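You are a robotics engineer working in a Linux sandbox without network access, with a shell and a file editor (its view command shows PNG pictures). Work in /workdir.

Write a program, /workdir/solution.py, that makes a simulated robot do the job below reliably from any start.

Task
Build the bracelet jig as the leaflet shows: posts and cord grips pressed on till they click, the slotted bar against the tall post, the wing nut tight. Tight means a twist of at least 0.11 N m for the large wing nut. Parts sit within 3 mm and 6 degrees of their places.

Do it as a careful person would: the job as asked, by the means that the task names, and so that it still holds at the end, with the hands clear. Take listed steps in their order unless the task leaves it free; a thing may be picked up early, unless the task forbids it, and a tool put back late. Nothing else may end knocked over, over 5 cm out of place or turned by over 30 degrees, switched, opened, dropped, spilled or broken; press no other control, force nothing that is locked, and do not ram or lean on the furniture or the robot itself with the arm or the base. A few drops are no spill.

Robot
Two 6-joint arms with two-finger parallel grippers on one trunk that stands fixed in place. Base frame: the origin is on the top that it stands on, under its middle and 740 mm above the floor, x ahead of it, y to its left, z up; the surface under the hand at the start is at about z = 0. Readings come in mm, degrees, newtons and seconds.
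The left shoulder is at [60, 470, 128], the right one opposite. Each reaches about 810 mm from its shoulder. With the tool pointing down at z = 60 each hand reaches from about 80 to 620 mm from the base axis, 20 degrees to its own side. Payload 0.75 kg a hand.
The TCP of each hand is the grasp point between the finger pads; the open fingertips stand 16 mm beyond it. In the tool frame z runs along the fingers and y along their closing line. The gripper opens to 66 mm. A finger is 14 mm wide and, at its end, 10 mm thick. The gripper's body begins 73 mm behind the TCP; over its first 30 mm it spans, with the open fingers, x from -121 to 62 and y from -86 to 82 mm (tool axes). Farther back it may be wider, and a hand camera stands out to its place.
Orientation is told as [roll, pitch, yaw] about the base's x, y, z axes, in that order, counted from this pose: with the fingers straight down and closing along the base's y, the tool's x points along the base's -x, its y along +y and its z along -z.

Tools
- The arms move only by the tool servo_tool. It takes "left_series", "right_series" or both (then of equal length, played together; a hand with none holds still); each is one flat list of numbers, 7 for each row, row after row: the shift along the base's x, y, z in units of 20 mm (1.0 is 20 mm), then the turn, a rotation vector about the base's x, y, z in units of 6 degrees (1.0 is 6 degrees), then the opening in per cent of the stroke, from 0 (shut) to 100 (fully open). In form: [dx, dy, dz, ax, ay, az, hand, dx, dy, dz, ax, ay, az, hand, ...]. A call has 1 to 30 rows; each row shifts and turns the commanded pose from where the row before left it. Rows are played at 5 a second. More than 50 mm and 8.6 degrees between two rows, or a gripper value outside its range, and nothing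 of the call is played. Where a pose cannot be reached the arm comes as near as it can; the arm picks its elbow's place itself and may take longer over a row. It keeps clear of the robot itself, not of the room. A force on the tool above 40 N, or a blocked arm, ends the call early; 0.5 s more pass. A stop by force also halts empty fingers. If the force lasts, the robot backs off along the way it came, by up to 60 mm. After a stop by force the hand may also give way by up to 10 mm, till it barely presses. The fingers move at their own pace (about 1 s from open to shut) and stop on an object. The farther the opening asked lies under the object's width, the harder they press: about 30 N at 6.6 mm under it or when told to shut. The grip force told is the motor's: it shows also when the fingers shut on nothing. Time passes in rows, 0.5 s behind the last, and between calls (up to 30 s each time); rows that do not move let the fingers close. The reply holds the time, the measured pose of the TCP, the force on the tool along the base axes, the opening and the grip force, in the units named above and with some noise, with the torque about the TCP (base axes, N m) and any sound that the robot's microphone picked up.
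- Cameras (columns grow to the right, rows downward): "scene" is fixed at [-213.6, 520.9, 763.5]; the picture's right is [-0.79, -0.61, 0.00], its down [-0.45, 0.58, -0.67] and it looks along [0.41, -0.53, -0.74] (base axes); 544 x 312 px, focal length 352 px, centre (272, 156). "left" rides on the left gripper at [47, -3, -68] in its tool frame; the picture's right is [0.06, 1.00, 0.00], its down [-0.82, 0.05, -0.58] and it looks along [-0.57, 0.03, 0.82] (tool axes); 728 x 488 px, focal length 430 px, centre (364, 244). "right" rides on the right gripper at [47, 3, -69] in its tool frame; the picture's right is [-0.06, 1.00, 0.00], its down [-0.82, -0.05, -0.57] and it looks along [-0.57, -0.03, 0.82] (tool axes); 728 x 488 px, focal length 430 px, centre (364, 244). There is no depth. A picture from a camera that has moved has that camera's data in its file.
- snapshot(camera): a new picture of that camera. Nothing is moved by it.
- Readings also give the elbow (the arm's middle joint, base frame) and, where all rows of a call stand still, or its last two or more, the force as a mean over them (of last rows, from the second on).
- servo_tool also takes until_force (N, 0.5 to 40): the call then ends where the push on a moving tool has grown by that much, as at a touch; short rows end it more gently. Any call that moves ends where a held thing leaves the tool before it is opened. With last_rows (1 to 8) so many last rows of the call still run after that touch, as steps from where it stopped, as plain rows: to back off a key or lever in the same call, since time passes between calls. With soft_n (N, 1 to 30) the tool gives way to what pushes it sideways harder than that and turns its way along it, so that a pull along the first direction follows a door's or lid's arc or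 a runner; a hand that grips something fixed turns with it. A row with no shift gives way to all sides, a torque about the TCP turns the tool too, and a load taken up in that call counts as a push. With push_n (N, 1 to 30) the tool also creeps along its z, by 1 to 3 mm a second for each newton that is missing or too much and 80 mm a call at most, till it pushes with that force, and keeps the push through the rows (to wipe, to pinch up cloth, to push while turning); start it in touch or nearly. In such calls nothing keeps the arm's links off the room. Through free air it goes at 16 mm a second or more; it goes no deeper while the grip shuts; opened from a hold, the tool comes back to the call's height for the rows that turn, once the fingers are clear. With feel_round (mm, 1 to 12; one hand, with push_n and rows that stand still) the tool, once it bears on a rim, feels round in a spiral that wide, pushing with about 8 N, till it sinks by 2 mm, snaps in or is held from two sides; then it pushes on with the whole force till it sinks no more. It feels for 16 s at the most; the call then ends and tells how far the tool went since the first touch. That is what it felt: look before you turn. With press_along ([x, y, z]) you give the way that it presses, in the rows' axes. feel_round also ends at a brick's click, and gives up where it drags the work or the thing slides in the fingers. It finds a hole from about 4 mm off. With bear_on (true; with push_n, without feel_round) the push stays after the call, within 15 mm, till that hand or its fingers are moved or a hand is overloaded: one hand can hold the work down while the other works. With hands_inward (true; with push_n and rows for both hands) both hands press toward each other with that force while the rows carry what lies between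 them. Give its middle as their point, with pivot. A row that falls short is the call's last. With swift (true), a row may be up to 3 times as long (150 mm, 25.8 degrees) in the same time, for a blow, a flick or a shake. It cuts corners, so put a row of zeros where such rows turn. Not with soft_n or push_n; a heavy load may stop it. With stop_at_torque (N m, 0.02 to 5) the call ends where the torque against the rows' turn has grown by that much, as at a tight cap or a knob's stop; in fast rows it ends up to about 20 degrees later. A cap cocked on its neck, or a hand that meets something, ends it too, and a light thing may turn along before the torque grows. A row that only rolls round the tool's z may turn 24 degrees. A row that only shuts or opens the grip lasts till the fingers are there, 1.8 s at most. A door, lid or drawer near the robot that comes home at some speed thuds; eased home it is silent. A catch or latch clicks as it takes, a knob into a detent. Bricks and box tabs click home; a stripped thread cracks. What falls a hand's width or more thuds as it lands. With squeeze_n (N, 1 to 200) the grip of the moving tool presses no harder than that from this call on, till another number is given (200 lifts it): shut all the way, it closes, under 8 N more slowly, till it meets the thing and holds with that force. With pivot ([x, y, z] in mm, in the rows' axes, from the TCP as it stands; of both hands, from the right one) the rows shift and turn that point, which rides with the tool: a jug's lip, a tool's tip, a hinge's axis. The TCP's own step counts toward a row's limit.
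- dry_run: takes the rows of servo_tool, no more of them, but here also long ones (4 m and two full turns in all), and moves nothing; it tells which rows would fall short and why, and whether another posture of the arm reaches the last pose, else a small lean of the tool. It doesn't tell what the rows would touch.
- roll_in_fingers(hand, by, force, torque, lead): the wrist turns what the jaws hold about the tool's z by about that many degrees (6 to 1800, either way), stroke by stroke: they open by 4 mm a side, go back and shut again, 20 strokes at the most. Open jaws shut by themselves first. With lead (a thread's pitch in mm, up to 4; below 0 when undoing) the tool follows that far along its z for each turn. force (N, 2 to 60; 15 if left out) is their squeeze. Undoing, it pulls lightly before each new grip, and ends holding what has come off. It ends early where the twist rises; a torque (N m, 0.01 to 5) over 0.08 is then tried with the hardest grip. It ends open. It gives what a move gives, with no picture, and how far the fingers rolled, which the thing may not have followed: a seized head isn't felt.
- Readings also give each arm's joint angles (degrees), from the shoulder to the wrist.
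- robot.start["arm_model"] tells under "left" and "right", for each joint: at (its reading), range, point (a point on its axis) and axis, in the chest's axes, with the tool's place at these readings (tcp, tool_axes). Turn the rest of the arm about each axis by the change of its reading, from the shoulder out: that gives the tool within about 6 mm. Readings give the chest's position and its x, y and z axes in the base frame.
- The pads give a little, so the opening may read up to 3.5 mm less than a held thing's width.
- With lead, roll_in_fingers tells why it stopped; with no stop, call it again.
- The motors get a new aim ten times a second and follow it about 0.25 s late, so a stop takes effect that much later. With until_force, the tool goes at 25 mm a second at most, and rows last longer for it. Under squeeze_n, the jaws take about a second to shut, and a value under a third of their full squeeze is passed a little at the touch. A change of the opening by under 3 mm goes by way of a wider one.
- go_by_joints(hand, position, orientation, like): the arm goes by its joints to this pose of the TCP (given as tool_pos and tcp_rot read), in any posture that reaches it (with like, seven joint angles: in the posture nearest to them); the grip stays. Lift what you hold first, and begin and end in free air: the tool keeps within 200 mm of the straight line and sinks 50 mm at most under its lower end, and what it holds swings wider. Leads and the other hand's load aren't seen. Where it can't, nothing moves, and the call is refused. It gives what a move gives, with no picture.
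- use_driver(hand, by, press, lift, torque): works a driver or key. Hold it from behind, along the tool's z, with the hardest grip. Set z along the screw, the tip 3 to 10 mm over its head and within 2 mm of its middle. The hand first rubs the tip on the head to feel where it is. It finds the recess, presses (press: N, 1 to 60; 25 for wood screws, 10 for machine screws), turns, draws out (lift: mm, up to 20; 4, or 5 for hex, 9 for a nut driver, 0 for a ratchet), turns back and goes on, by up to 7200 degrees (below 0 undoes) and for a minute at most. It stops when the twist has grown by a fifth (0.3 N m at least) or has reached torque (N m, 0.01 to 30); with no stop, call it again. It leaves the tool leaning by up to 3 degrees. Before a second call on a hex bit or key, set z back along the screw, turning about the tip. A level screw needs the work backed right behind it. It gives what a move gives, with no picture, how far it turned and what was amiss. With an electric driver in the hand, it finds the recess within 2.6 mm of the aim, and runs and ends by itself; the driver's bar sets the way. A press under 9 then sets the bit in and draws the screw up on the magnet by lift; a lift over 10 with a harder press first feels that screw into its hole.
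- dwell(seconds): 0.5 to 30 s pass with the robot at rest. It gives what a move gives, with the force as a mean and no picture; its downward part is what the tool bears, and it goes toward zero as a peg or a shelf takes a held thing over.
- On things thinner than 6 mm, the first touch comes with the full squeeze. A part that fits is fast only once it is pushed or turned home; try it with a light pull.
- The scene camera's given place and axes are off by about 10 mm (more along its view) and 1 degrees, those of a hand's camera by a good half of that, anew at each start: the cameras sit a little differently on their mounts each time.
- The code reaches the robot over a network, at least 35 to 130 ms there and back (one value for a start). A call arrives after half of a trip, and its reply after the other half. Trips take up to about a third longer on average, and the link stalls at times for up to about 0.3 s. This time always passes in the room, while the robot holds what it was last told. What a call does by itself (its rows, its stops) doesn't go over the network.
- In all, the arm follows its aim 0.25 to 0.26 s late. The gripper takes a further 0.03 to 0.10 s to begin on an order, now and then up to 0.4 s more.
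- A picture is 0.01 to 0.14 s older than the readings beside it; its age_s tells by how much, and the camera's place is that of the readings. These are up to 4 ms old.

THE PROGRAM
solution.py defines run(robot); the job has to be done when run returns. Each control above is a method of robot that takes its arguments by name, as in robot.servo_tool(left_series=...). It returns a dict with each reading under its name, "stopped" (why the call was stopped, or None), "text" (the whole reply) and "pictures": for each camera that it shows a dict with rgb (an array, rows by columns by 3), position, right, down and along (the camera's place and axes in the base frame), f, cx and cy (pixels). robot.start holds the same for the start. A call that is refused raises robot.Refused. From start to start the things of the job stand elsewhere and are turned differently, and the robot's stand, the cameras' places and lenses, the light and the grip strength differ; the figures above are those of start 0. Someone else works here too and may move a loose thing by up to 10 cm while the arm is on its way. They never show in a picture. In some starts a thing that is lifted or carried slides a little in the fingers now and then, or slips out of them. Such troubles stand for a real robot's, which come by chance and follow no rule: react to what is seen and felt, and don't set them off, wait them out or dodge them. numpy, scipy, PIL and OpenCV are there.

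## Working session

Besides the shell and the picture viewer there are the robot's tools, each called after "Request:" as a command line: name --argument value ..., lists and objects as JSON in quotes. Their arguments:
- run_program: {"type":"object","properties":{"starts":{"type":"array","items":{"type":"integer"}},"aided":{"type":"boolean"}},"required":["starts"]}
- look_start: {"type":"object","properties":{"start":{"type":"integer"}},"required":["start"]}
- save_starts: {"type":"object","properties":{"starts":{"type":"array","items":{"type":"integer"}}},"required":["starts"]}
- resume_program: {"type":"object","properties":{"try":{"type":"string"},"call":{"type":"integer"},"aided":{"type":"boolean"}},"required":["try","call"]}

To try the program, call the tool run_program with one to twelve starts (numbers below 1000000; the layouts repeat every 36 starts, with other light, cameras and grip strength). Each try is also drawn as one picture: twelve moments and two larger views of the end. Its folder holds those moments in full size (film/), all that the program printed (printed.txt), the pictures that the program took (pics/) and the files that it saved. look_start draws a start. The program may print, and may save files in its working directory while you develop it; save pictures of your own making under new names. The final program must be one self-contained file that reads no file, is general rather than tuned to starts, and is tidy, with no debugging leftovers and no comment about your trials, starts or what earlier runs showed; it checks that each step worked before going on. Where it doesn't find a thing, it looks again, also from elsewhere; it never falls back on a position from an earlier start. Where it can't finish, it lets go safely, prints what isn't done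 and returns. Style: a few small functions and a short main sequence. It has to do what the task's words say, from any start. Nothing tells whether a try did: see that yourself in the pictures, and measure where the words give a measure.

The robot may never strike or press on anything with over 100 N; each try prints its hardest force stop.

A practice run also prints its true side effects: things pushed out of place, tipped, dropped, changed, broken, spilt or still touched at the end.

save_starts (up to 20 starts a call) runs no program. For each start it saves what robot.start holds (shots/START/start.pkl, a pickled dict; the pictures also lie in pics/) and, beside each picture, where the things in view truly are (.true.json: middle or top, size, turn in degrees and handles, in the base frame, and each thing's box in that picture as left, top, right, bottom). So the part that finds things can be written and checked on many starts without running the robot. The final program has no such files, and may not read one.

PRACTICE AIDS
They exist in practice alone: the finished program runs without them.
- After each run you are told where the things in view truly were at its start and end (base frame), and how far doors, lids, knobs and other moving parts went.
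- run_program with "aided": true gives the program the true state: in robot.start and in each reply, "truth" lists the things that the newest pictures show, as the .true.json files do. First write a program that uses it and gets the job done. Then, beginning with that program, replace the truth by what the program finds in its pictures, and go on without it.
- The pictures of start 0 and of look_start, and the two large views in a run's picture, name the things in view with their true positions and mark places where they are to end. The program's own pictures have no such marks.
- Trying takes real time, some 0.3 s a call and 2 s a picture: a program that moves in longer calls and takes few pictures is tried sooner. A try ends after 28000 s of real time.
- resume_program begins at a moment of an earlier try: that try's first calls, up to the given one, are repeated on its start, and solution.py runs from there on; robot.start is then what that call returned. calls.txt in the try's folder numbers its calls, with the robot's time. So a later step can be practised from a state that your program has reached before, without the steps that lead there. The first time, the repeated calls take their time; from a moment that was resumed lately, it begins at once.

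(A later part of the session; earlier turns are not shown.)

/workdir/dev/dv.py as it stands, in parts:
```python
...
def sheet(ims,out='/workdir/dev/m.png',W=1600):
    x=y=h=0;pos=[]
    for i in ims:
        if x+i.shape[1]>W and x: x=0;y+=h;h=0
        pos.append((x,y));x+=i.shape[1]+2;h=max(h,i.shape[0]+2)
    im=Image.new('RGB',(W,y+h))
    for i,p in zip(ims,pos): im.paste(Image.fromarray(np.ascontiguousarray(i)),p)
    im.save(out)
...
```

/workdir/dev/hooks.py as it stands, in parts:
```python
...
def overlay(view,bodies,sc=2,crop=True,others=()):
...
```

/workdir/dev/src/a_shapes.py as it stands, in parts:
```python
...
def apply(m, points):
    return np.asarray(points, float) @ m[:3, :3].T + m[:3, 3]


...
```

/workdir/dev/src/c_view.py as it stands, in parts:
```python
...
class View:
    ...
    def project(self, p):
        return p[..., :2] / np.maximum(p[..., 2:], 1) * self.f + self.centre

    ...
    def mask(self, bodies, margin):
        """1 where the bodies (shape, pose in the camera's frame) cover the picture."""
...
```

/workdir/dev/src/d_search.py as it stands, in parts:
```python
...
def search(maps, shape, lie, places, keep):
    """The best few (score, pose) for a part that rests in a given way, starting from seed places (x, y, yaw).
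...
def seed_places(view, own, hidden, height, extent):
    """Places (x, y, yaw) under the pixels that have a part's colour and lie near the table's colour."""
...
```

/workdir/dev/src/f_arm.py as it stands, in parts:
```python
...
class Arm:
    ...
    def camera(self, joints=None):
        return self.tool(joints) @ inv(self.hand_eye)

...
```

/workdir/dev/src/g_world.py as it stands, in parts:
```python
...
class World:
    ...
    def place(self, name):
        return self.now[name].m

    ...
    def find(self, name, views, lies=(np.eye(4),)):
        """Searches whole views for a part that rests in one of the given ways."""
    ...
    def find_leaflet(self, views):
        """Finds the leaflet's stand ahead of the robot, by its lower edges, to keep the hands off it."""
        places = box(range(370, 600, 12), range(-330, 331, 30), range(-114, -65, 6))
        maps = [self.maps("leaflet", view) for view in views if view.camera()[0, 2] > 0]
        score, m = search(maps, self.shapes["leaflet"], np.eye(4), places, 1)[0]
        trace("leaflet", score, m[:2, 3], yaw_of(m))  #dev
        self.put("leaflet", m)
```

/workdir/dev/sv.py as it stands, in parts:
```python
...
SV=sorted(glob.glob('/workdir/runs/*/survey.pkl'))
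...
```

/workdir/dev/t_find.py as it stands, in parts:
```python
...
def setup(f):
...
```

```bash
cd /workdir/dev; python3 lay.py; cat lay.py t_find.py t_show.py sv.py dv.py; ls ../runs/012_start37 ../runs/012_start37/pics | head -40; cat ../shots/7/pics/000_scene.true.json | head -c 2500
```

```text
0 bas:292,184,65 ta:159,-118,26 bar:107,56,-73 wa:312,-18,-117 wi:239,-233,41 sh:52,239,9 re:85,295,104 gr:147,-258,167 L ([485.0, -4.0], -89.0)
1 bas:192,-50,-173 ta:-46,-93,121 bar:194,113,-167 wa:166,-162,-97 wi:- sh:123,16,62 re:27,194,159 gr:57,-330,-98 L ([472.0, 94.0], -93.0)
2 bas:90,-50,-90 ta:8,-115,-56 bar:266,61,29 wa:217,-85,-63 wi:164,-249,100 sh:26,179,-161 re:180,337,137 gr:16,-228,64 L ([498.0, -74.0], -93.0)
3 bas:90,-50,-90 ta:130,-306,-72 bar:155,41,86 wa:229,-113,-95 wi:270,-249,118 sh:24,185,24 re:122,225,108 gr:33,-275,-165 L ([436.0, -173.0], -95.0)
4 bas:171,-144,89 ta:65,-156,138 bar:233,119,99 wa:255,-197,-108 wi:309,-37,3 sh:87,41,-152 re:145,173,56 gr:97,-310,62 L ([491.0, -45.0], -93.0)
5 bas:209,85,-101 ta:170,-200,4 bar:170,-104,170 wa:- wi:355,-234,92 sh:80,41,-65 re:23,258,103 gr:66,-279,-44 L ([480.0, -172.0], -90.0)
6 bas:90,-50,-90 ta:9,-224,-16 bar:222,144,-100 wa:- wi:- sh:23,123,-154 re:54,250,-87 gr:157,-189,64 L ([445.0, -82.0], -91.0)
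7 bas:210,-50,90 ta:288,-22,-110 bar:121,-54,-110 wa:86,119,62 wi:68,269,-178 sh:194,-245,-63 re:101,-311,13 gr:187,157,-54 L []
8 bas:90,50,-90 ta:131,-111,1 bar:233,33,-88 wa:215,-163,-91 wi:309,-182,129 sh:84,268,-106 re:209,176,0 gr:24,-305,-2 L ([427.0, 112.0], -97.0)
9 bas:139,65,-93 ta:39,-81,73 bar:253,131,115 wa:217,-102,-114 wi:- sh:65,127,-32 re:197,301,135 gr:172,-309,29 L ([506.0, -125.0], -90.0)
10 bas:243,-13,-1 ta:117,-225,122 bar:204,145,-88 wa:225,-134,-68 wi:308,-196,71 sh:40,188,82 re:103,266,-48 gr:207,-305,116 L ([502.0, 138.0], -96.0)
11 bas:125,-110,-93 ta:197,-206,-18 bar:216,-32,79 wa:300,-183,-109 wi:- sh:223,139,142 re:- gr:223,-427,-151 L ([497.0, -91.0], -98.0)
12 bas:90,50,-90 ta:145,-72,-18 bar:227,126,76 wa:- wi:372,-111,106 sh:34,107,154 re:116,333,-163 gr:144,-240,122 L ([445.0, 146.0], -100.0)
13 bas:90,-50,-90 ta:106,-241,66 bar:227,57,94 wa:- wi:- sh:18,142,-62 re:286,266,-22 gr:190,-352,110 L ([515.0, -8.0], -93.0)
14 bas:123,109,-83 ta:308,-64,-69 bar:287,137,-41 wa:230,-103,-90 wi:240,10,178 sh:34,115,-38 re:135,294,-124 gr:169,-251,58 L []
15 bas:90,50,-90 ta:100,-112,30 bar:262,103,-81 wa:189,-69,-55 wi:189,-176,20 sh:0,118,91 re:91,321,150 gr:123,-245,-45 L ([449.0, -57.0], -85.0)
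16 bas:47,-192,102 ta:90,1,-117 bar:283,153,68 wa:- wi:- sh:128,199,54 re:108,264,-36 gr:171,-302,80 L []
17 bas:90,-50,-90 ta:7,-163,-74 bar:296,-28,-108 wa:93,-219,-72 wi:180,-180,18 sh:72,109,-157 re:208,164,-39 gr:254,-224,86 L ([498.0, -151.0], -92.0)
18 bas:90,50,-90 ta:59,-94,-93 bar:204,149,-80 wa:180,-23,-87 wi:334,-185,-137 sh:9,177,143 re:158,341,14 gr:95,-264,-78 L ([424.0, 119.0], -89.0)
19 bas:116,-48,104 ta:76,-266,155 bar:273,-30,24 wa:275,-215,-94 wi:166,-206,9 sh:- re:122,332,104 gr:177,-264,74 L ([505.0, -78.0], -95.0)
20 bas:90,50,-90 ta:54,-123,96 bar:241,102,-135 wa:155,-118,-111 wi:338,-197,7 sh:83,316,57 re:252,278,-3 gr:49,-223,89 L ([499.0, 59.0], -93.0)
21 bas:90,50,-90 ta:137,-142,53 bar:213,77,106 wa:242,-120,-90 wi:159,-70,-85 sh:0,102,-29 re:43,279,-2 gr:265,-249,-76 L ([448.0, 55.0], -103.0)
22 bas:125,-99,-79 ta:113,-280,-81 bar:261,30,-55 wa:- wi:- sh:172,168,38 re:62,190,155 gr:200,-389,71 L ([482.0, 30.0], -83.0)
23 bas:172,-98,96 ta:190,247,-145 bar:116,108,-169 wa:- wi:75,202,45 sh:278,-53,113 re:160,-275,-136 gr:212,346,59 L []
24 bas:129,-51,-93 ta:115,-205,-128 bar:265,124,77 wa:227,-64,-56 wi:260,-227,175 sh:189,136,-36 re:136,279,-11 gr:295,-313,77 L ([502.0, -92.0], -91.0)
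25 bas:90,-50,-90 ta:14,-115,-49 bar:272,12,25 wa:263,-97,-125 wi:231,-210,-77 sh:37,114,-150 re:208,269,140 gr:56,-240,-54 L ([506.0, -61.0], -90.0)
26 bas:90,50,-90 ta:30,-130,75 bar:236,118,-126 wa:235,-39,-104 wi:280,-148,169 sh:70,242,-29 re:224,256,51 gr:172,-290,-9 L ([470.0, 104.0], -90.0)
27 bas:135,-73,-90 ta:44,-143,121 bar:236,136,97 wa:- wi:- sh:-16,217,-84 re:118,210,170 gr:213,-379,-122 L ([450.0, 100.0], -87.0)
28 bas:90,0,-90 ta:-1,-142,-90 bar:245,44,-152 wa:- wi:290,-222,162 sh:48,147,-10 re:119,275,-150 gr:25,-226,30 L ([498.0, 73.0], -83.0)
29 bas:90,-50,-90 ta:53,-252,129 bar:232,2,157 wa:282,-185,-113 wi:309,-229,86 sh:127,104,14 re:199,273,62 gr:118,-291,-14 L ([491.0, -135.0], -81.0)
30 bas:90,-50,-90 ta:123,-195,-18 bar:230,-41,87 wa:187,-262,-58 wi:309,-203,156 sh:113,88,89 re:143,275,-133 gr:2,-332,-139 L ([475.0, 39.0], -88.0)
31 bas:129,-40,-99 ta:26,-200,-131 bar:285,77,-81 wa:244,-243,-62 wi:40,-113,123 sh:77,161,96 re:168,275,-65 gr:76,-341,150 L ([504.0, 72.0], -94.0)
32 bas:90,50,-90 ta:52,-178,-151 bar:225,45,15 wa:258,-117,-68 wi:160,-228,85 sh:38,217,90 re:154,314,63 gr:190,-357,16 L ([470.0, 149.0], -82.0)
33 bas:102,-76,87 ta:36,-181,178 bar:225,99,-84 wa:237,-119,-93 wi:- sh:-13,186,143 re:63,126,117 gr:173,-289,-114 L ([415.0, -122.0], -79.0)
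34 bas:90,50,-90 ta:63,-150,132 bar:240,7,-22 wa:- wi:- sh:2,208,-104 re:163,296,40 gr:115,-268,-99 L ([480.0, 137.0], -95.0)
35 bas:98,74,-87 ta:70,-104,-82 bar:217,237,-101 wa:- wi:259,-188,-60 sh:5,164,-125 re:16,259,-170 gr:34,-269,-69 L ([455.0, 11.0], -91.0)
exec(open('/workdir/dev/dv.py').read())
LAY={}
for s in range(36):
    T={}
    for f in glob.glob(f'/workdir/shots/{s}/pics/*.true.json'):
        for t in json.load(open(f))['things']: T[t['name']+str(t['centre'])]=t
    P=truth_poses(T.values(),s);lf=[t for t in T.values() if 'leaflet' in t['name']]
    st=pickle.load(open(f'/workdir/shots/{s}/start.pkl','rb'))
    LAY[s]=(P,lf,st['left_tool_pos'],st['right_tool_pos'])
if __name__=='__main__':
  for s,(P,lf,l,r) in LAY.items():
    print(s,' '.join(f"{n[:2]}{'' if n[:2]!='ba' else n[2]}:{P[n][0,3]:.0f},{P[n][1,3]:.0f},{yaw_of(P[n]):.0f}" if n in P else n[:2]+':-' for n in ['base','tall post','bar','washer','wing nut','short post','red grip','green grip']),'L',lf and (lf[0]['centre'][:2],lf[0]['yaw']))
exec(open('/workdir/dev/sv.py').read())
def setup(f):
    st,D,W=load_survey(f)
    class R: start=pickle.load(open(f'/workdir/shots/{st%36}/start.pkl','rb'))
    arms=[Arm(R,s) for s in SIDES];views=[]
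    for a in arms:
        E=[d for d in D if d[0]==a.side]
        a.table_colour=np.median([bluest(d[2]) for d in E],0)
        a.hand_eye=inv(told_pose(E[0][2]))@chain(a.side,E[0][1])[-1];a.width=66;V=[]
        for _,j,p,t in E: a.joints=j;V.append(View(a,p))
        any(a.find_fingers(v) for v in V);views+=V
    return st,W,World(arms),views
if __name__=='__main__':
  sel=[f for f in SV if len(sys.argv)<2 or f.split('start')[1].split('/')[0] in sys.argv[1:]]
  if len(sel)>1: trace=lambda *a:None
  for f in sel:
    st,W,w,views=setup(f);t0=time.time();out=[]
    for n in['bar','base','rest','red grip','green grip','tall post','short post','washer','wing nut']:
        if n=='wing nut': w.find_leaflet(views)
        w.find(n,views,[pose((0,0,16))] if n=='washer' else [np.eye(4)])
    for n in list(SHAPES)[:-1]:
        if n in w.now and n in W:
            d=gap(W[n],w.place(n));y=d[5] if n in('base','bar','rest') else 0 if n=='washer' else (d[5]+90)%180-90
            out.append(f"{n[:3]}:{np.hypot(*d[:2]):.1f}/{y:.0f}/{len(w.now[n].sightings)}")
        else: out.append(n[:3]+':--')
    print(st,' '.join(out),f'{time.time()-t0:.0f}s',w.arms[0].table_colour.round(),w.arms[1].table_colour.round(),flush=True)
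exec(open('/workdir/dev/t_find.py').read().split("if __name__")[0])
trace=lambda *a:None
ims=[]
for arg in sys.argv[1:]:
    s,n=arg.split(':');f=[f for f in SV if f'start{s}/' in f][0];n=[k for k in SHAPES if k.startswith(n)][0]
    st,W,w,views=setup(f)
    for k in['bar','base','rest','red grip','green grip']:
        if k!=n: w.find(k,views)
    g=w.place('base')@inv(W['base']);w.put(n,g@W[n])
    for v in views:
        m=inv(v.camera())@w.place(n)
        if agreement(v,SHAPES[n],m,w.others(v,n))[1]<.5: continue
        d=w.doubt(v,w.place(n))+level_doubt(w.place(n),4,3,.3,.3);m,sup,_=fit(v,SHAPES[n],m,m,d,w.others(v,n));ag=agreement(v,SHAPES[n],m,w.others(v,n))
        c=v.project(apply(m,SHAPES[n].point)).mean(0).astype(int);c=np.clip(c,50,[678,438]);sl=np.s_[c[1]-50:c[1]+50,c[0]-50:c[0]+50]
        o=overlay(v,[(SHAPES[n],m)],2,False)[2*c[1]-100:2*c[1]+100,2*c[0]-100:2*c[0]+100]
        _,own,hid=w.maps(n,v)
        low=np.hstack([(v.fits[sl][...,[RED,GREEN,WOOD]]*255),np.dstack([own[sl],own[sl],hid[sl]])*255]).astype('uint8')
        im=np.ascontiguousarray(np.vstack([o,low]));cv2.putText(im,f'{s} {sup:.2f} {ag[0]:.2f}',(2,14),0,.5,(0,0,0));ims.append(im)
sheet(ims)
exec(open('/workdir/dev/dv.py').read())
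SV=sorted(glob.glob('/workdir/runs/*/survey.pkl'))
def load_survey(f):
    st=int(f.split('start')[1].split('/')[0]);D=pickle.load(open(f,'rb'));T={}
    for side,j,p,t in D:
        p['rgb']=cv2.imdecode(p['rgb'],1)
        for x in t: T[x['name']+str(x['centre'][1]>0 if x['name']=='cord grip' else '')]=x
    return st,D,truth_poses(T.values(),st)
import pickle,json,glob,os,sys,time
os.environ['OMP_NUM_THREADS']='1';os.environ['OPENBLAS_NUM_THREADS']='1'
for f in sorted(glob.glob('/workdir/dev/src/*.py'))+['/workdir/dev/hooks.py']: exec(compile(open(f).read(),f,'exec'))
cv2.setNumThreads(1)
from PIL import Image
def loadpic(path):
    d=json.load(open(path.replace('.png','.json')));d['rgb']=np.array(Image.open(path).convert('RGB'));return d
def sheet(ims,out='/workdir/dev/m.png',W=1600):
    x=y=h=0;pos=[]
    for i in ims:
        if x+i.shape[1]>W and x: x=0;y+=h;h=0
        pos.append((x,y));x+=i.shape[1]+2;h=max(h,i.shape[0]+2)
    im=Image.new('RGB',(W,y+h))
    for i,p in zip(ims,pos): im.paste(Image.fromarray(np.ascontiguousarray(i)),p)
    im.save(out)
NAMES={'ruled jig base':'base','slotted jig bar':'bar','nylon washer':'washer','tall jig post':'tall post','large wing nut':'wing nut','short jig post':'short post','hardware rest':'rest','jig leaflet':'leaflet'}
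def truth_poses(things,start=0):
    out={}
    for t in things:
        n=NAMES.get(t['name'])
        if t['name']=='cord grip': n='red grip' if (t['centre'][1]>0)!=(start%36 in(7,23)) else 'green grip'
        if n: out[n]=flat(t['centre'][0],t['centre'][1],t['foot_top_z'][0],t['yaw'])
    return out
../runs/012_start37:
calls.txt
film
film.png
pics
printed.txt
solution.py
survey.pkl
trace.txt

../runs/012_start37/pics:
000_left.json
000_left.png
000_right.json
000_right.png
000_scene.json
000_scene.png
004_left.json
004_left.png
007_left.json
007_left.png
009_left.json
009_left.png
013_left.json
013_left.png
015_left.json
015_left.png
022_right.json
022_right.png
025_right.json
025_right.png
027_right.json
027_right.png
031_right.json
031_right.png
033_right.json
033_right.png
{"time_s": 0.0, "things": [{"name": "ruled jig base", "centre": [210.0, -50.0, 27.0], "size": [208.0, 42.0, 54.0], "yaw": 90.0, "tilt": 0, "foot_top_z": [0.0, 54.0], "box": [241, 171, 318, 198]}, {"name": "slotted jig bar", "centre": [121.0, -54.0, 12.0], "size": [190.0, 42.0, 23.0], "yaw": -110.0, "tilt": 0, "foot_top_z": [0.0, 23.0], "box": [239, 141, 307, 169]}, {"name": "nylon washer", "centre": [86.0, 119.0, 18.0], "size": [22.0, 21.0, 3.0], "yaw": 62.0, "tilt": 0, "foot_top_z": [16.0, 19.0], "box": [327, 131, 335, 138]}, {"name": "tall jig post", "centre": [288.0, -22.0, 29.0], "size": [18.0, 42.0, 58.0], "yaw": -110.0, "tilt": 0, "foot_top_z": [0.0, 58.0], "box": [289, 201, 299, 220]}, {"name": "large wing nut", "centre": [68.0, 269.0, 8.0], "size": [33.0, 14.0, 16.0], "yaw": -178.0, "tilt": 0, "foot_top_z": [0.0, 16.0], "box": [376, 117, 382, 128]}, {"name": "short jig post", "centre": [194.0, -245.0, 23.0], "size": [18.0, 42.0, 47.0], "yaw": -63.0, "tilt": 0, "foot_top_z": [0.0, 47.0],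 "box": [200, 179, 216, 197]}, {"name": "cord grip", "centre": [101.0, -311.0, 12.0], "size": [25.0, 49.0, 24.0], "yaw": 13.0, "tilt": 0, "foot_top_z": [0.0, 24.0], "box": [173, 153, 193, 168]}, {"name": "cord grip", "centre": [187.0, 157.0, 12.0], "size": [25.0, 49.0, 24.0], "yaw": -54.0, "tilt": 0, "foot_top_z": [0.0, 24.0], "box": [340, 158, 360, 177]}, {"name": "hardware rest", "centre": [99.0, 142.0, 8.0], "size": [100.0, 44.0, 16.0], "yaw": 62.0, "tilt": 0, "foot_top_z": [0.0, 16.0], "box": [320, 126, 357, 152]}]}
```

View /workdir/start0/pics/000_scene.png

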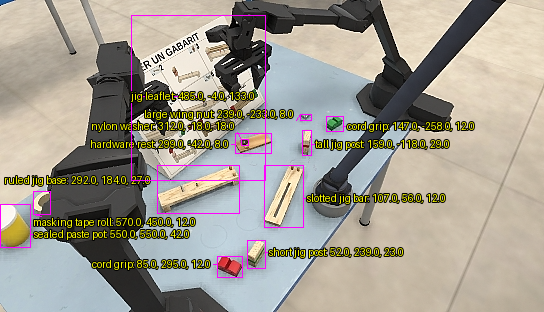

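```bash
cd /workdir; grep -h -o "heard.*" runs/*/trace.txt | cut -c1-120 | sort | uniq -c | sort -rn | head; grep -h -o "stopped.*" runs/*/trace.txt | sed 's/[0-9.]\+/N/g' | cut -c1-200 | sort | uniq -c | sort -rn | head;  grep -h -o "|.*short by.*" runs/*/trace.txt | cut -c1-300 | head -3; python3 - <<'E'
import glob,json,pickle,collections
D=collections.defaultdict(set)
for s in range(36):
    for f in glob.glob(f'/workdir/shots/{s}/pics/*.true.json'):
        for t in json.load(open(f))['things']:
            if 'jig' not in t['name'] and t['name'] not in('cord grip','nylon washer','large wing nut','hardware rest'): D[t['name']].add((s,*map(int,t['centre'][:2])))
            if t['tilt']>3: print(s,t)
for k,v in D.items(): print(k,len(v),sorted(v,key=lambda a:abs(a[1]-200)+abs(a[2]))[:4])
for f in glob.glob('runs/*/calls.pkl')[:40]:
    for n,k,r in pickle.load(open(f,'rb')):
        if 'heard' in r.get('text',''): print(list(r.keys()));raise SystemExit
E
tail -5 runs/040_start10/printed.txt | cut -c1-600
```

```text
      3 heard: snap
      3 stopped in row N (right hand): the force on the tool passed its limit at N N (the readings are from after the stop); the commanded pose is now the measured one
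      2 stopped in row N (right hand): the held thing left the tool; the commanded pose is now the measured one
      2 stopped in row N (right hand): the force on the tool changed by as much as was asked; the commanded pose now lies on the row's line, as far along as the tool got
      1 stopped in row N (right hand): the torque grew by the amount asked; the commanded pose is now the measured one
29 {'name': 'large wing nut', 'centre': [309.0, -229.0, 5.0], 'size': [33.0, 14.0, 16.0], 'yaw': 86.0, 'tilt': 101, 'foot_top_z': [-6.0, 17.0], 'box': [244, 114, 252, 122]}
29 {'name': 'large wing nut', 'centre': [309.0, -229.0, 5.0], 'size': [33.0, 14.0, 16.0], 'yaw': 86.0, 'tilt': 101, 'foot_top_z': [-6.0, 17.0], 'box': [399, 0, 445, 7]}
29 {'name': 'large wing nut', 'centre': [309.0, -229.0, 5.0], 'size': [33.0, 14.0, 16.0], 'yaw': 86.0, 'tilt': 101, 'foot_top_z': [-6.0, 17.0]}
masking tape roll 19 [(33, 570, 350), (1, 520, 400), (22, 570, 350), (6, 570, 350)]
sealed paste pot 10 [(19, 550, 450), (25, 550, 450), (13, 550, 450), (5, 550, 450)]
    world.put('base',world.place('base'),5);m=look(world,arm,'base');R=[];s0=world.seats[n]
                                              ~~~~^^^^^^^^^^^^^^^^^^
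  File "/workdir/dev/src/i_steps.py", line 42, in look
    raise Trouble(f"the {name} is not where it was")
<run_path>.Trouble: the base is not where it wasTraceback (most recent call last):
  File "<stdin>", line 10, in <module>
ValueError: too many values to unpack (expected 3)
```

```bash
cd /workdir; grep -h "heard" runs/*/trace.txt | cut -c1-300; grep -h -i "short" runs/*/trace.txt | grep '#' | cut -c100-400 | head -3; python3 - <<'E'
import pickle
print(list(pickle.load(open('/workdir/shots/0/start.pkl','rb')).keys()))
E
cd dev; python3 t_find.py
```

```text
   #47 servo r n2 d[ -0.6  -3.6 -12.4]  -> [142.6, -7.6, 90.0] [0.4, -2.1, 96.0] F[-1.0, -6.1, 13.2] Tz0.03 w17.1 heard: snap
   #50 servo r n4 d[ -0.8  -4.5 -16.8]  -> [141.8, -5.6, 90.3] [0.9, -1.8, 96.0] F[1.0, 4.7, 19.1] Tz0.01 w16.9 heard: snap
   #51 servo r n3 d[ 0.   0.  -7.1]  -> [141.7, -6.9, 91.2] [0.7, -2.1, 95.7] F[0.4, 0.1, 8.1] Tz0.04 w17.0 heard: snap
52 w11.8 right hand out of reach, approached as far as the arm can: row 5 (row 5: joint 6 at its end (1 is at the shoulder); short by 2.0 mm and 6.0 degrees)
z0.5 w11.2 right hand out of reach, approached as far as the arm can: row 4 (row 4: joint 6 at its end (1 is at the shoulder); short by 3.0 mm and 7.0 degrees)
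45 w65.9 right hand out of reach, approached as far as the arm can: row 27 (row 27: joint 6 at its end (1 is at the shoulder); short by 1.0 mm and 5.0 degrees)
['stopped', 'text', 'time', 'left_tool_pos', 'left_tcp_rot', 'left_contact_force', 'left_torque', 'left_grip_width', 'left_grip_force', 'left_joint angles', 'left_elbow', 'right_tool_pos', 'right_tcp_rot', 'right_contact_force', 'right_torque', 'right_grip_width', 'right_grip_force', 'right_joint angles', 'right_elbow', 'chest position', 'chest axes', 'pictures', 'arm_model']
10 bas:1.8/0/4 tal:2.3/-0/3 bar:1.5/-0/6 was:1.6/0/4 win:3.4/4/2 sho:0.8/0/2 red:0.4/0/4 gre:2.9/-1/3 res:1.9/-0/5 lea:56.2/5/0 9s [148. 160. 165.] [140. 158. 164.]
29 bas:12.2/-1/5 tal:7.5/-1/4 bar:13.6/-1/6 was:10.7/0/4 win:-- sho:15.0/-1/1 red:18.3/-1/3 gre:7.8/-1/3 res:11.3/-1/4 lea:151.3/-15/0 10s [157. 178. 197.] [154. 170. 184.]
7 bas:1.2/0/5 tal:0.7/-0/2 bar:1.9/-0/6 was:2.0/0/4 win:2.5/0/3 sho:-- red:2.1/0/3 gre:1.4/1/6 res:2.5/0/5 lea:714.0/3/0 11s [192. 219. 232.] [196. 220. 227.]
37 bas:0.9/-1/7 tal:0.3/-1/1 bar:0.8/0/7 was:1.1/0/5 win:2.5/2/3 sho:-- red:1.8/-0/3 gre:2.4/-0/3 res:1.9/-1/6 lea:37.3/1/0 11s [163. 177. 184.] [155. 165. 182.]
39 bas:5.7/0/5 tal:5.5/1/4 bar:6.6/-0/8 was:7.1/0/4 win:-- sho:6.0/0/1 red:6.5/0/5 gre:6.7/0/2 res:6.0/0/3 lea:260.4/-4/0 11s [193. 205. 210.] [172. 190. 199.]
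41 bas:4.9/0/7 tal:5.7/1/4 bar:5.7/0/8 was:5.9/0/3 win:6.6/0/2 sho:4.8/0/1 red:3.7/0/3 gre:5.3/-0/3 res:6.8/0/5 lea:9.4/0/0 10s [147. 170. 180.] [139. 153. 157.]
43 bas:1.6/-0/7 tal:2.0/-1/3 bar:1.6/-0/8 was:1.9/0/3 win:508.3/8/1 sho:2.9/1/1 red:2.6/0/5 gre:1.1/0/5 res:0.6/-0/7 lea:702.6/3/0 12s [162. 174. 179.] [166. 173. 177.]
48 bas:8.0/-1/6 tal:7.3/-1/4 bar:10.2/-1/6 was:7.5/0/5 win:9.8/0/2 sho:8.2/-1/2 red:11.2/-0/2 gre:6.9/-0/4 res:8.6/-1/6 lea:47.1/-2/0 12s [143. 157. 159.] [166. 183. 185.]
51 bas:9.0/0/6 tal:8.8/-0/5 bar:9.8/1/5 was:9.5/0/5 win:8.7/14/1 sho:9.2/0/3 red:10.0/-0/3 gre:7.9/-0/4 res:8.9/0/6 lea:36.0/1/0 11s [164. 185. 192.] [129. 143. 150.]
52 bas:3.2/0/5 tal:201.7/-9/1 bar:4.5/-0/5 was:3.5/0/3 win:4.0/-0/3 sho:-- red:3.5/0/4 gre:3.4/-0/4 res:3.2/0/6 lea:68.5/-1/0 9s [187. 211. 225.] [171. 195. 208.]
57 bas:3.6/0/5 tal:2.9/-0/4 bar:5.0/-0/7 was:3.6/0/4 win:3.6/0/6 sho:3.8/1/4 red:4.4/0/3 gre:3.4/0/3 res:3.5/0/6 lea:7.7/0/0 12s [144. 153. 156.] [166. 171. 170.]
59 bas:4.0/1/3 tal:3.9/1/2 bar:3.7/1/3 was:4.1/0/4 win:4.7/1/3 sho:-- red:3.9/1/3 gre:3.7/1/4 res:4.6/-180/5 lea:663.0/-5/0 12s [203. 222. 235.] [240. 215. 200.]
65 bas:5.4/-0/7 tal:3.1/-1/2 bar:5.8/-0/6 was:4.6/0/3 win:210.5/-26/1 sho:6.1/-0/4 red:8.5/-1/4 gre:3.4/-0/5 res:5.0/-0/4 lea:185.3/3/0 13s [150. 169. 178.] [172. 198. 212.]
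69 bas:1.5/-0/7 tal:1.6/-0/3 bar:2.0/1/6 was:1.6/0/4 win:-- sho:2.3/-0/3 red:1.9/0/3 gre:1.7/0/4 res:1.8/-0/5 lea:4.0/1/0 11s [158. 166. 166.] [146. 149. 148.]
71 bas:0.9/1/8 tal:1.4/1/4 bar:3.4/0/7 was:2.3/0/5 win:-- sho:1.6/1/3 red:3.3/1/3 gre:3.1/1/3 res:2.7/1/6 lea:66.3/1/0 11s [140. 158. 161.] [144. 158. 162.]
```

```bash
cd /workdir/dev; python3 t_show.py 7:sho 37:sho 52:sho 52:tal 59:sho 29:sho 37:tal
```

```text
(no output)
```

View /workdir/dev/m.png

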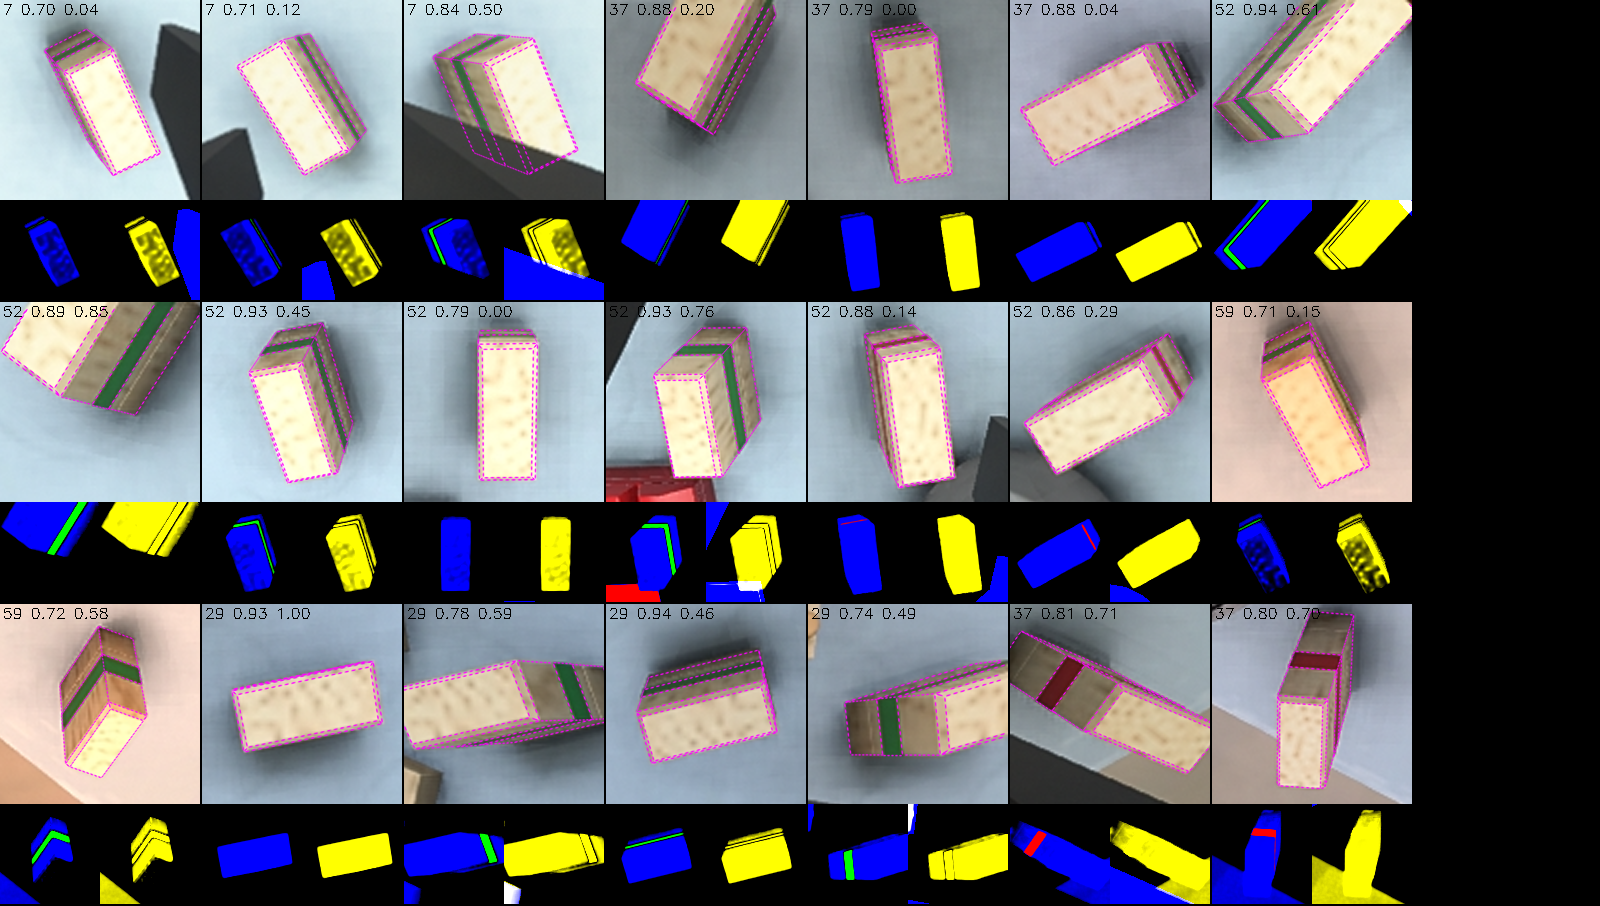

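```bash
cd /workdir/dev; python3 t_show.py 29:win 39:win 43:win 65:win 69:win 71:win 51:win 10:win
```

```text
(no output)
```

View /workdir/dev/m.png

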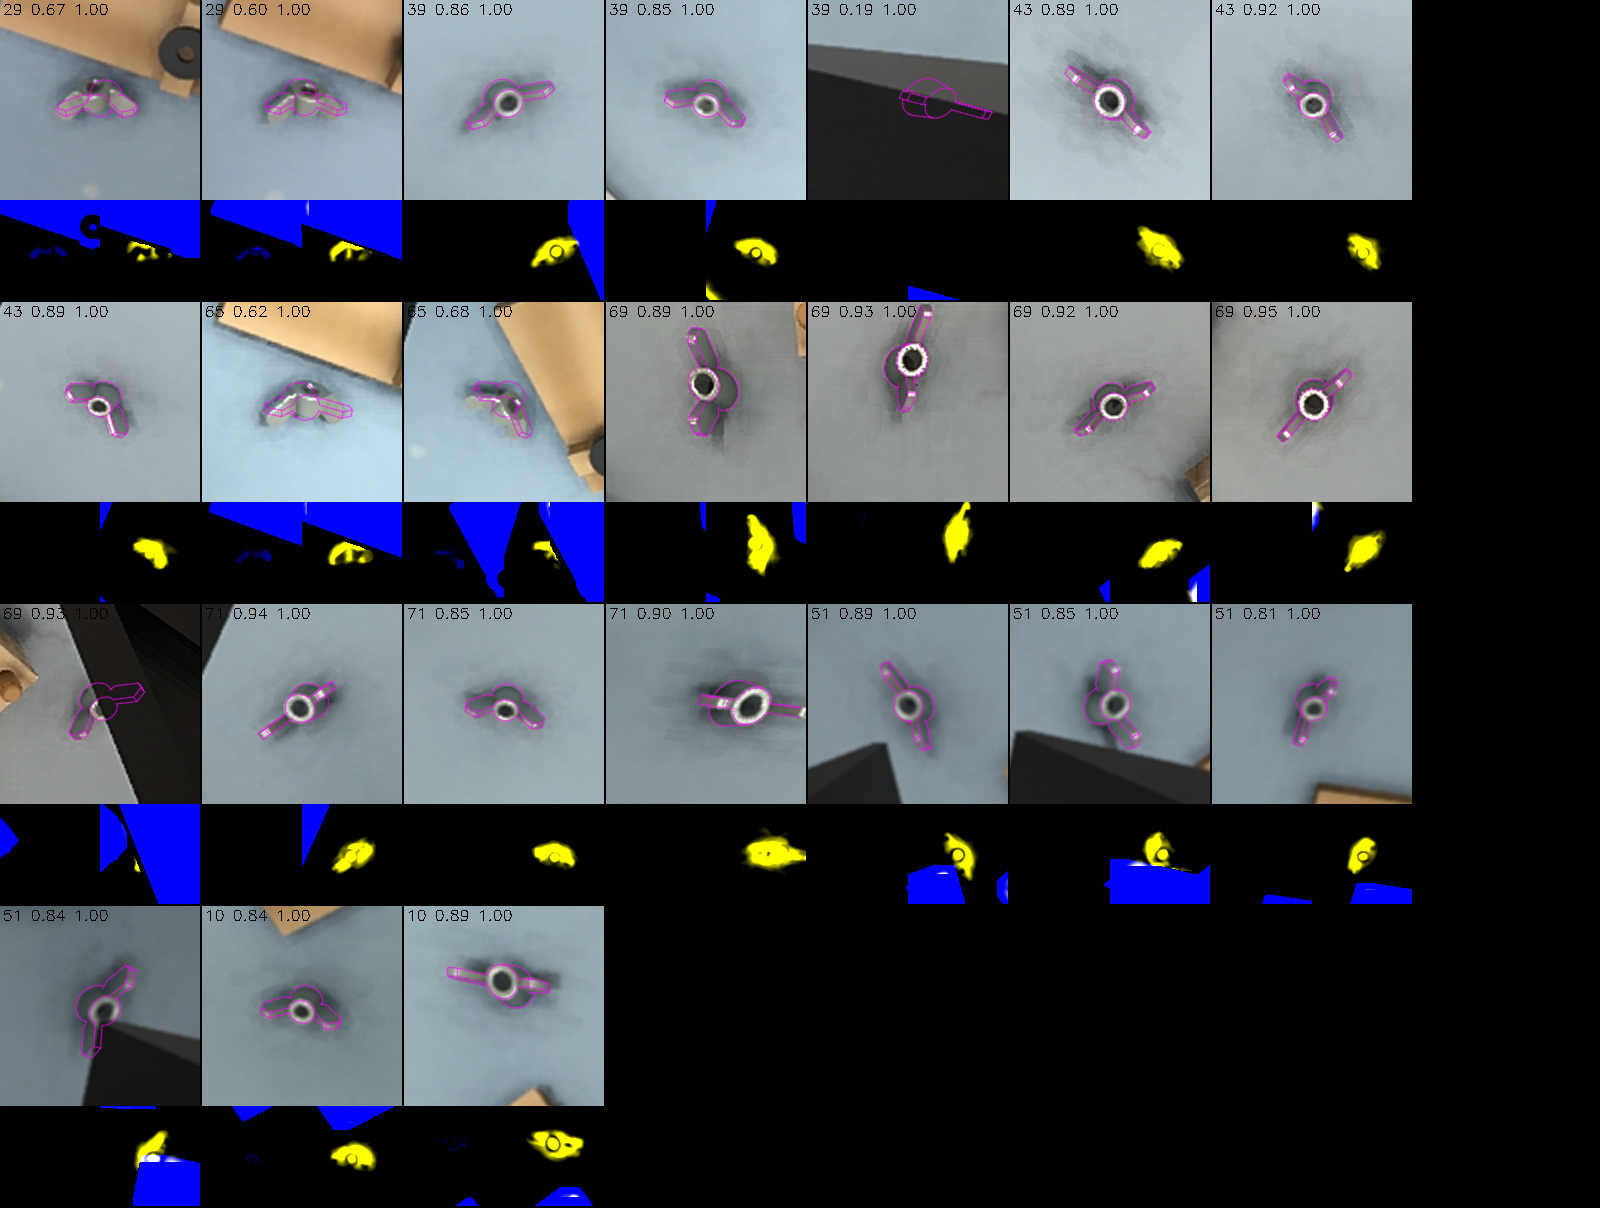

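```bash
cd /workdir/dev; cat > t_nut.py <<'E'
exec(open('/workdir/dev/t_find.py').read().split("if __name__")[0])
trace=lambda *a:None
ims=[]
for s in sys.argv[1:]:
    f=[f for f in SV if f'start{s}/' in f][0];n='wing nut'
    st,W,w,views=setup(f)
    for k in['bar','base','rest','red grip','green grip','tall post','short post']: w.find(k,views)
    w.find_leaflet(views);hits=[]
    for v in views:
        maps=w.maps(n,v);P=seed_places(*maps,8,33)
        if len(P): hits+=[(sc,v,m) for sc,m in search([maps],SHAPES[n],np.eye(4),P,2)]
    for sc,v,m in sorted(hits,key=lambda h:-h[0])[:8]:
        mm=inv(v.camera())@m
        c=v.project(apply(mm,SHAPES[n].point)).mean(0).astype(int);c=np.clip(c,45,[683,443])
        im=np.ascontiguousarray(overlay(v,[(SHAPES[n],mm)],2,False)[2*c[1]-90:2*c[1]+90,2*c[0]-90:2*c[0]+90]);cv2.putText(im,f'{s} {sc:.2f} {m[0,3]:.0f},{m[1,3]:.0f}',(2,14),0,.5,(255,255,0));ims.append(im)
sheet(ims,W=1460)
E
python3 t_nut.py 39 43 69 71
```

```text
(no output)
```

View /workdir/dev/m.png

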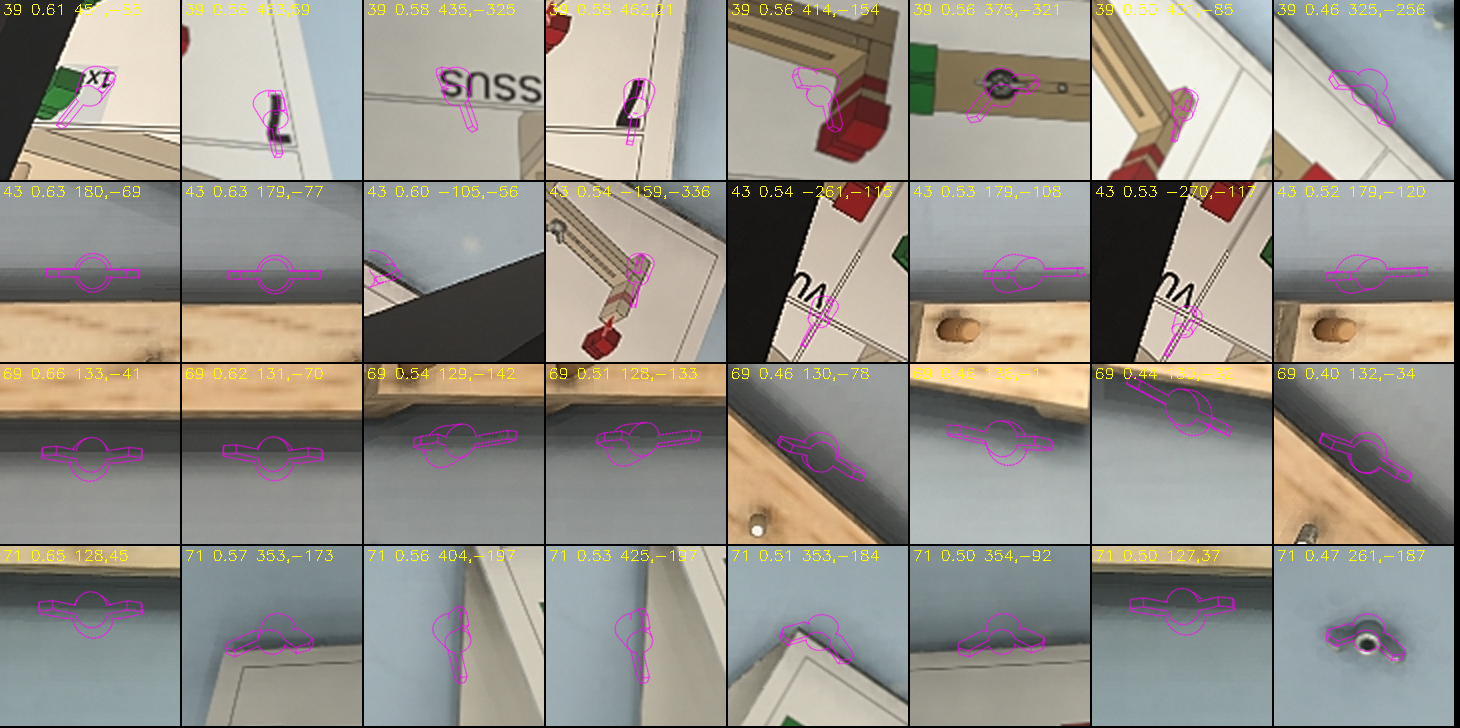

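```bash
cd /workdir/dev; cat > t_leaf.py <<'E'
exec(open('/workdir/dev/t_find.py').read().split("if __name__")[0])
trace=lambda *a:None
ims=[]
for s in sys.argv[1:]:
    f=[f for f in SV if f'start{s}/' in f][0]
    st,W,w,views=setup(f)
    for k in['bar','base']: w.find(k,views)
    g=w.place('base')@inv(W['base']);L=g@W['leaflet']
    for v in views:
        m=inv(v.camera())@L
        if v.mask([(SHAPES['leaflet'],m)],0).mean()>.03: ims.append(cv2.resize(overlay(v,[(SHAPES['leaflet'],m)],1,False),None,fx=.52,fy=.52,interpolation=cv2.INTER_AREA))
sheet(ims[:16],W=1530)
E
python3 t_leaf.py 39 71 43 29; grep -h -o '"jig leaflet"[^}]*' ../shots/3/pics/*.true.json | head -1
```

```text
"jig leaflet", "centre": [436.0, -173.0, 133.0], "size": [420.0, 193.0, 265.0], "yaw": -95.0, "tilt": 0, "foot_top_z": [0.0, 265.0], "box": [0, 57, 342, 488]
```

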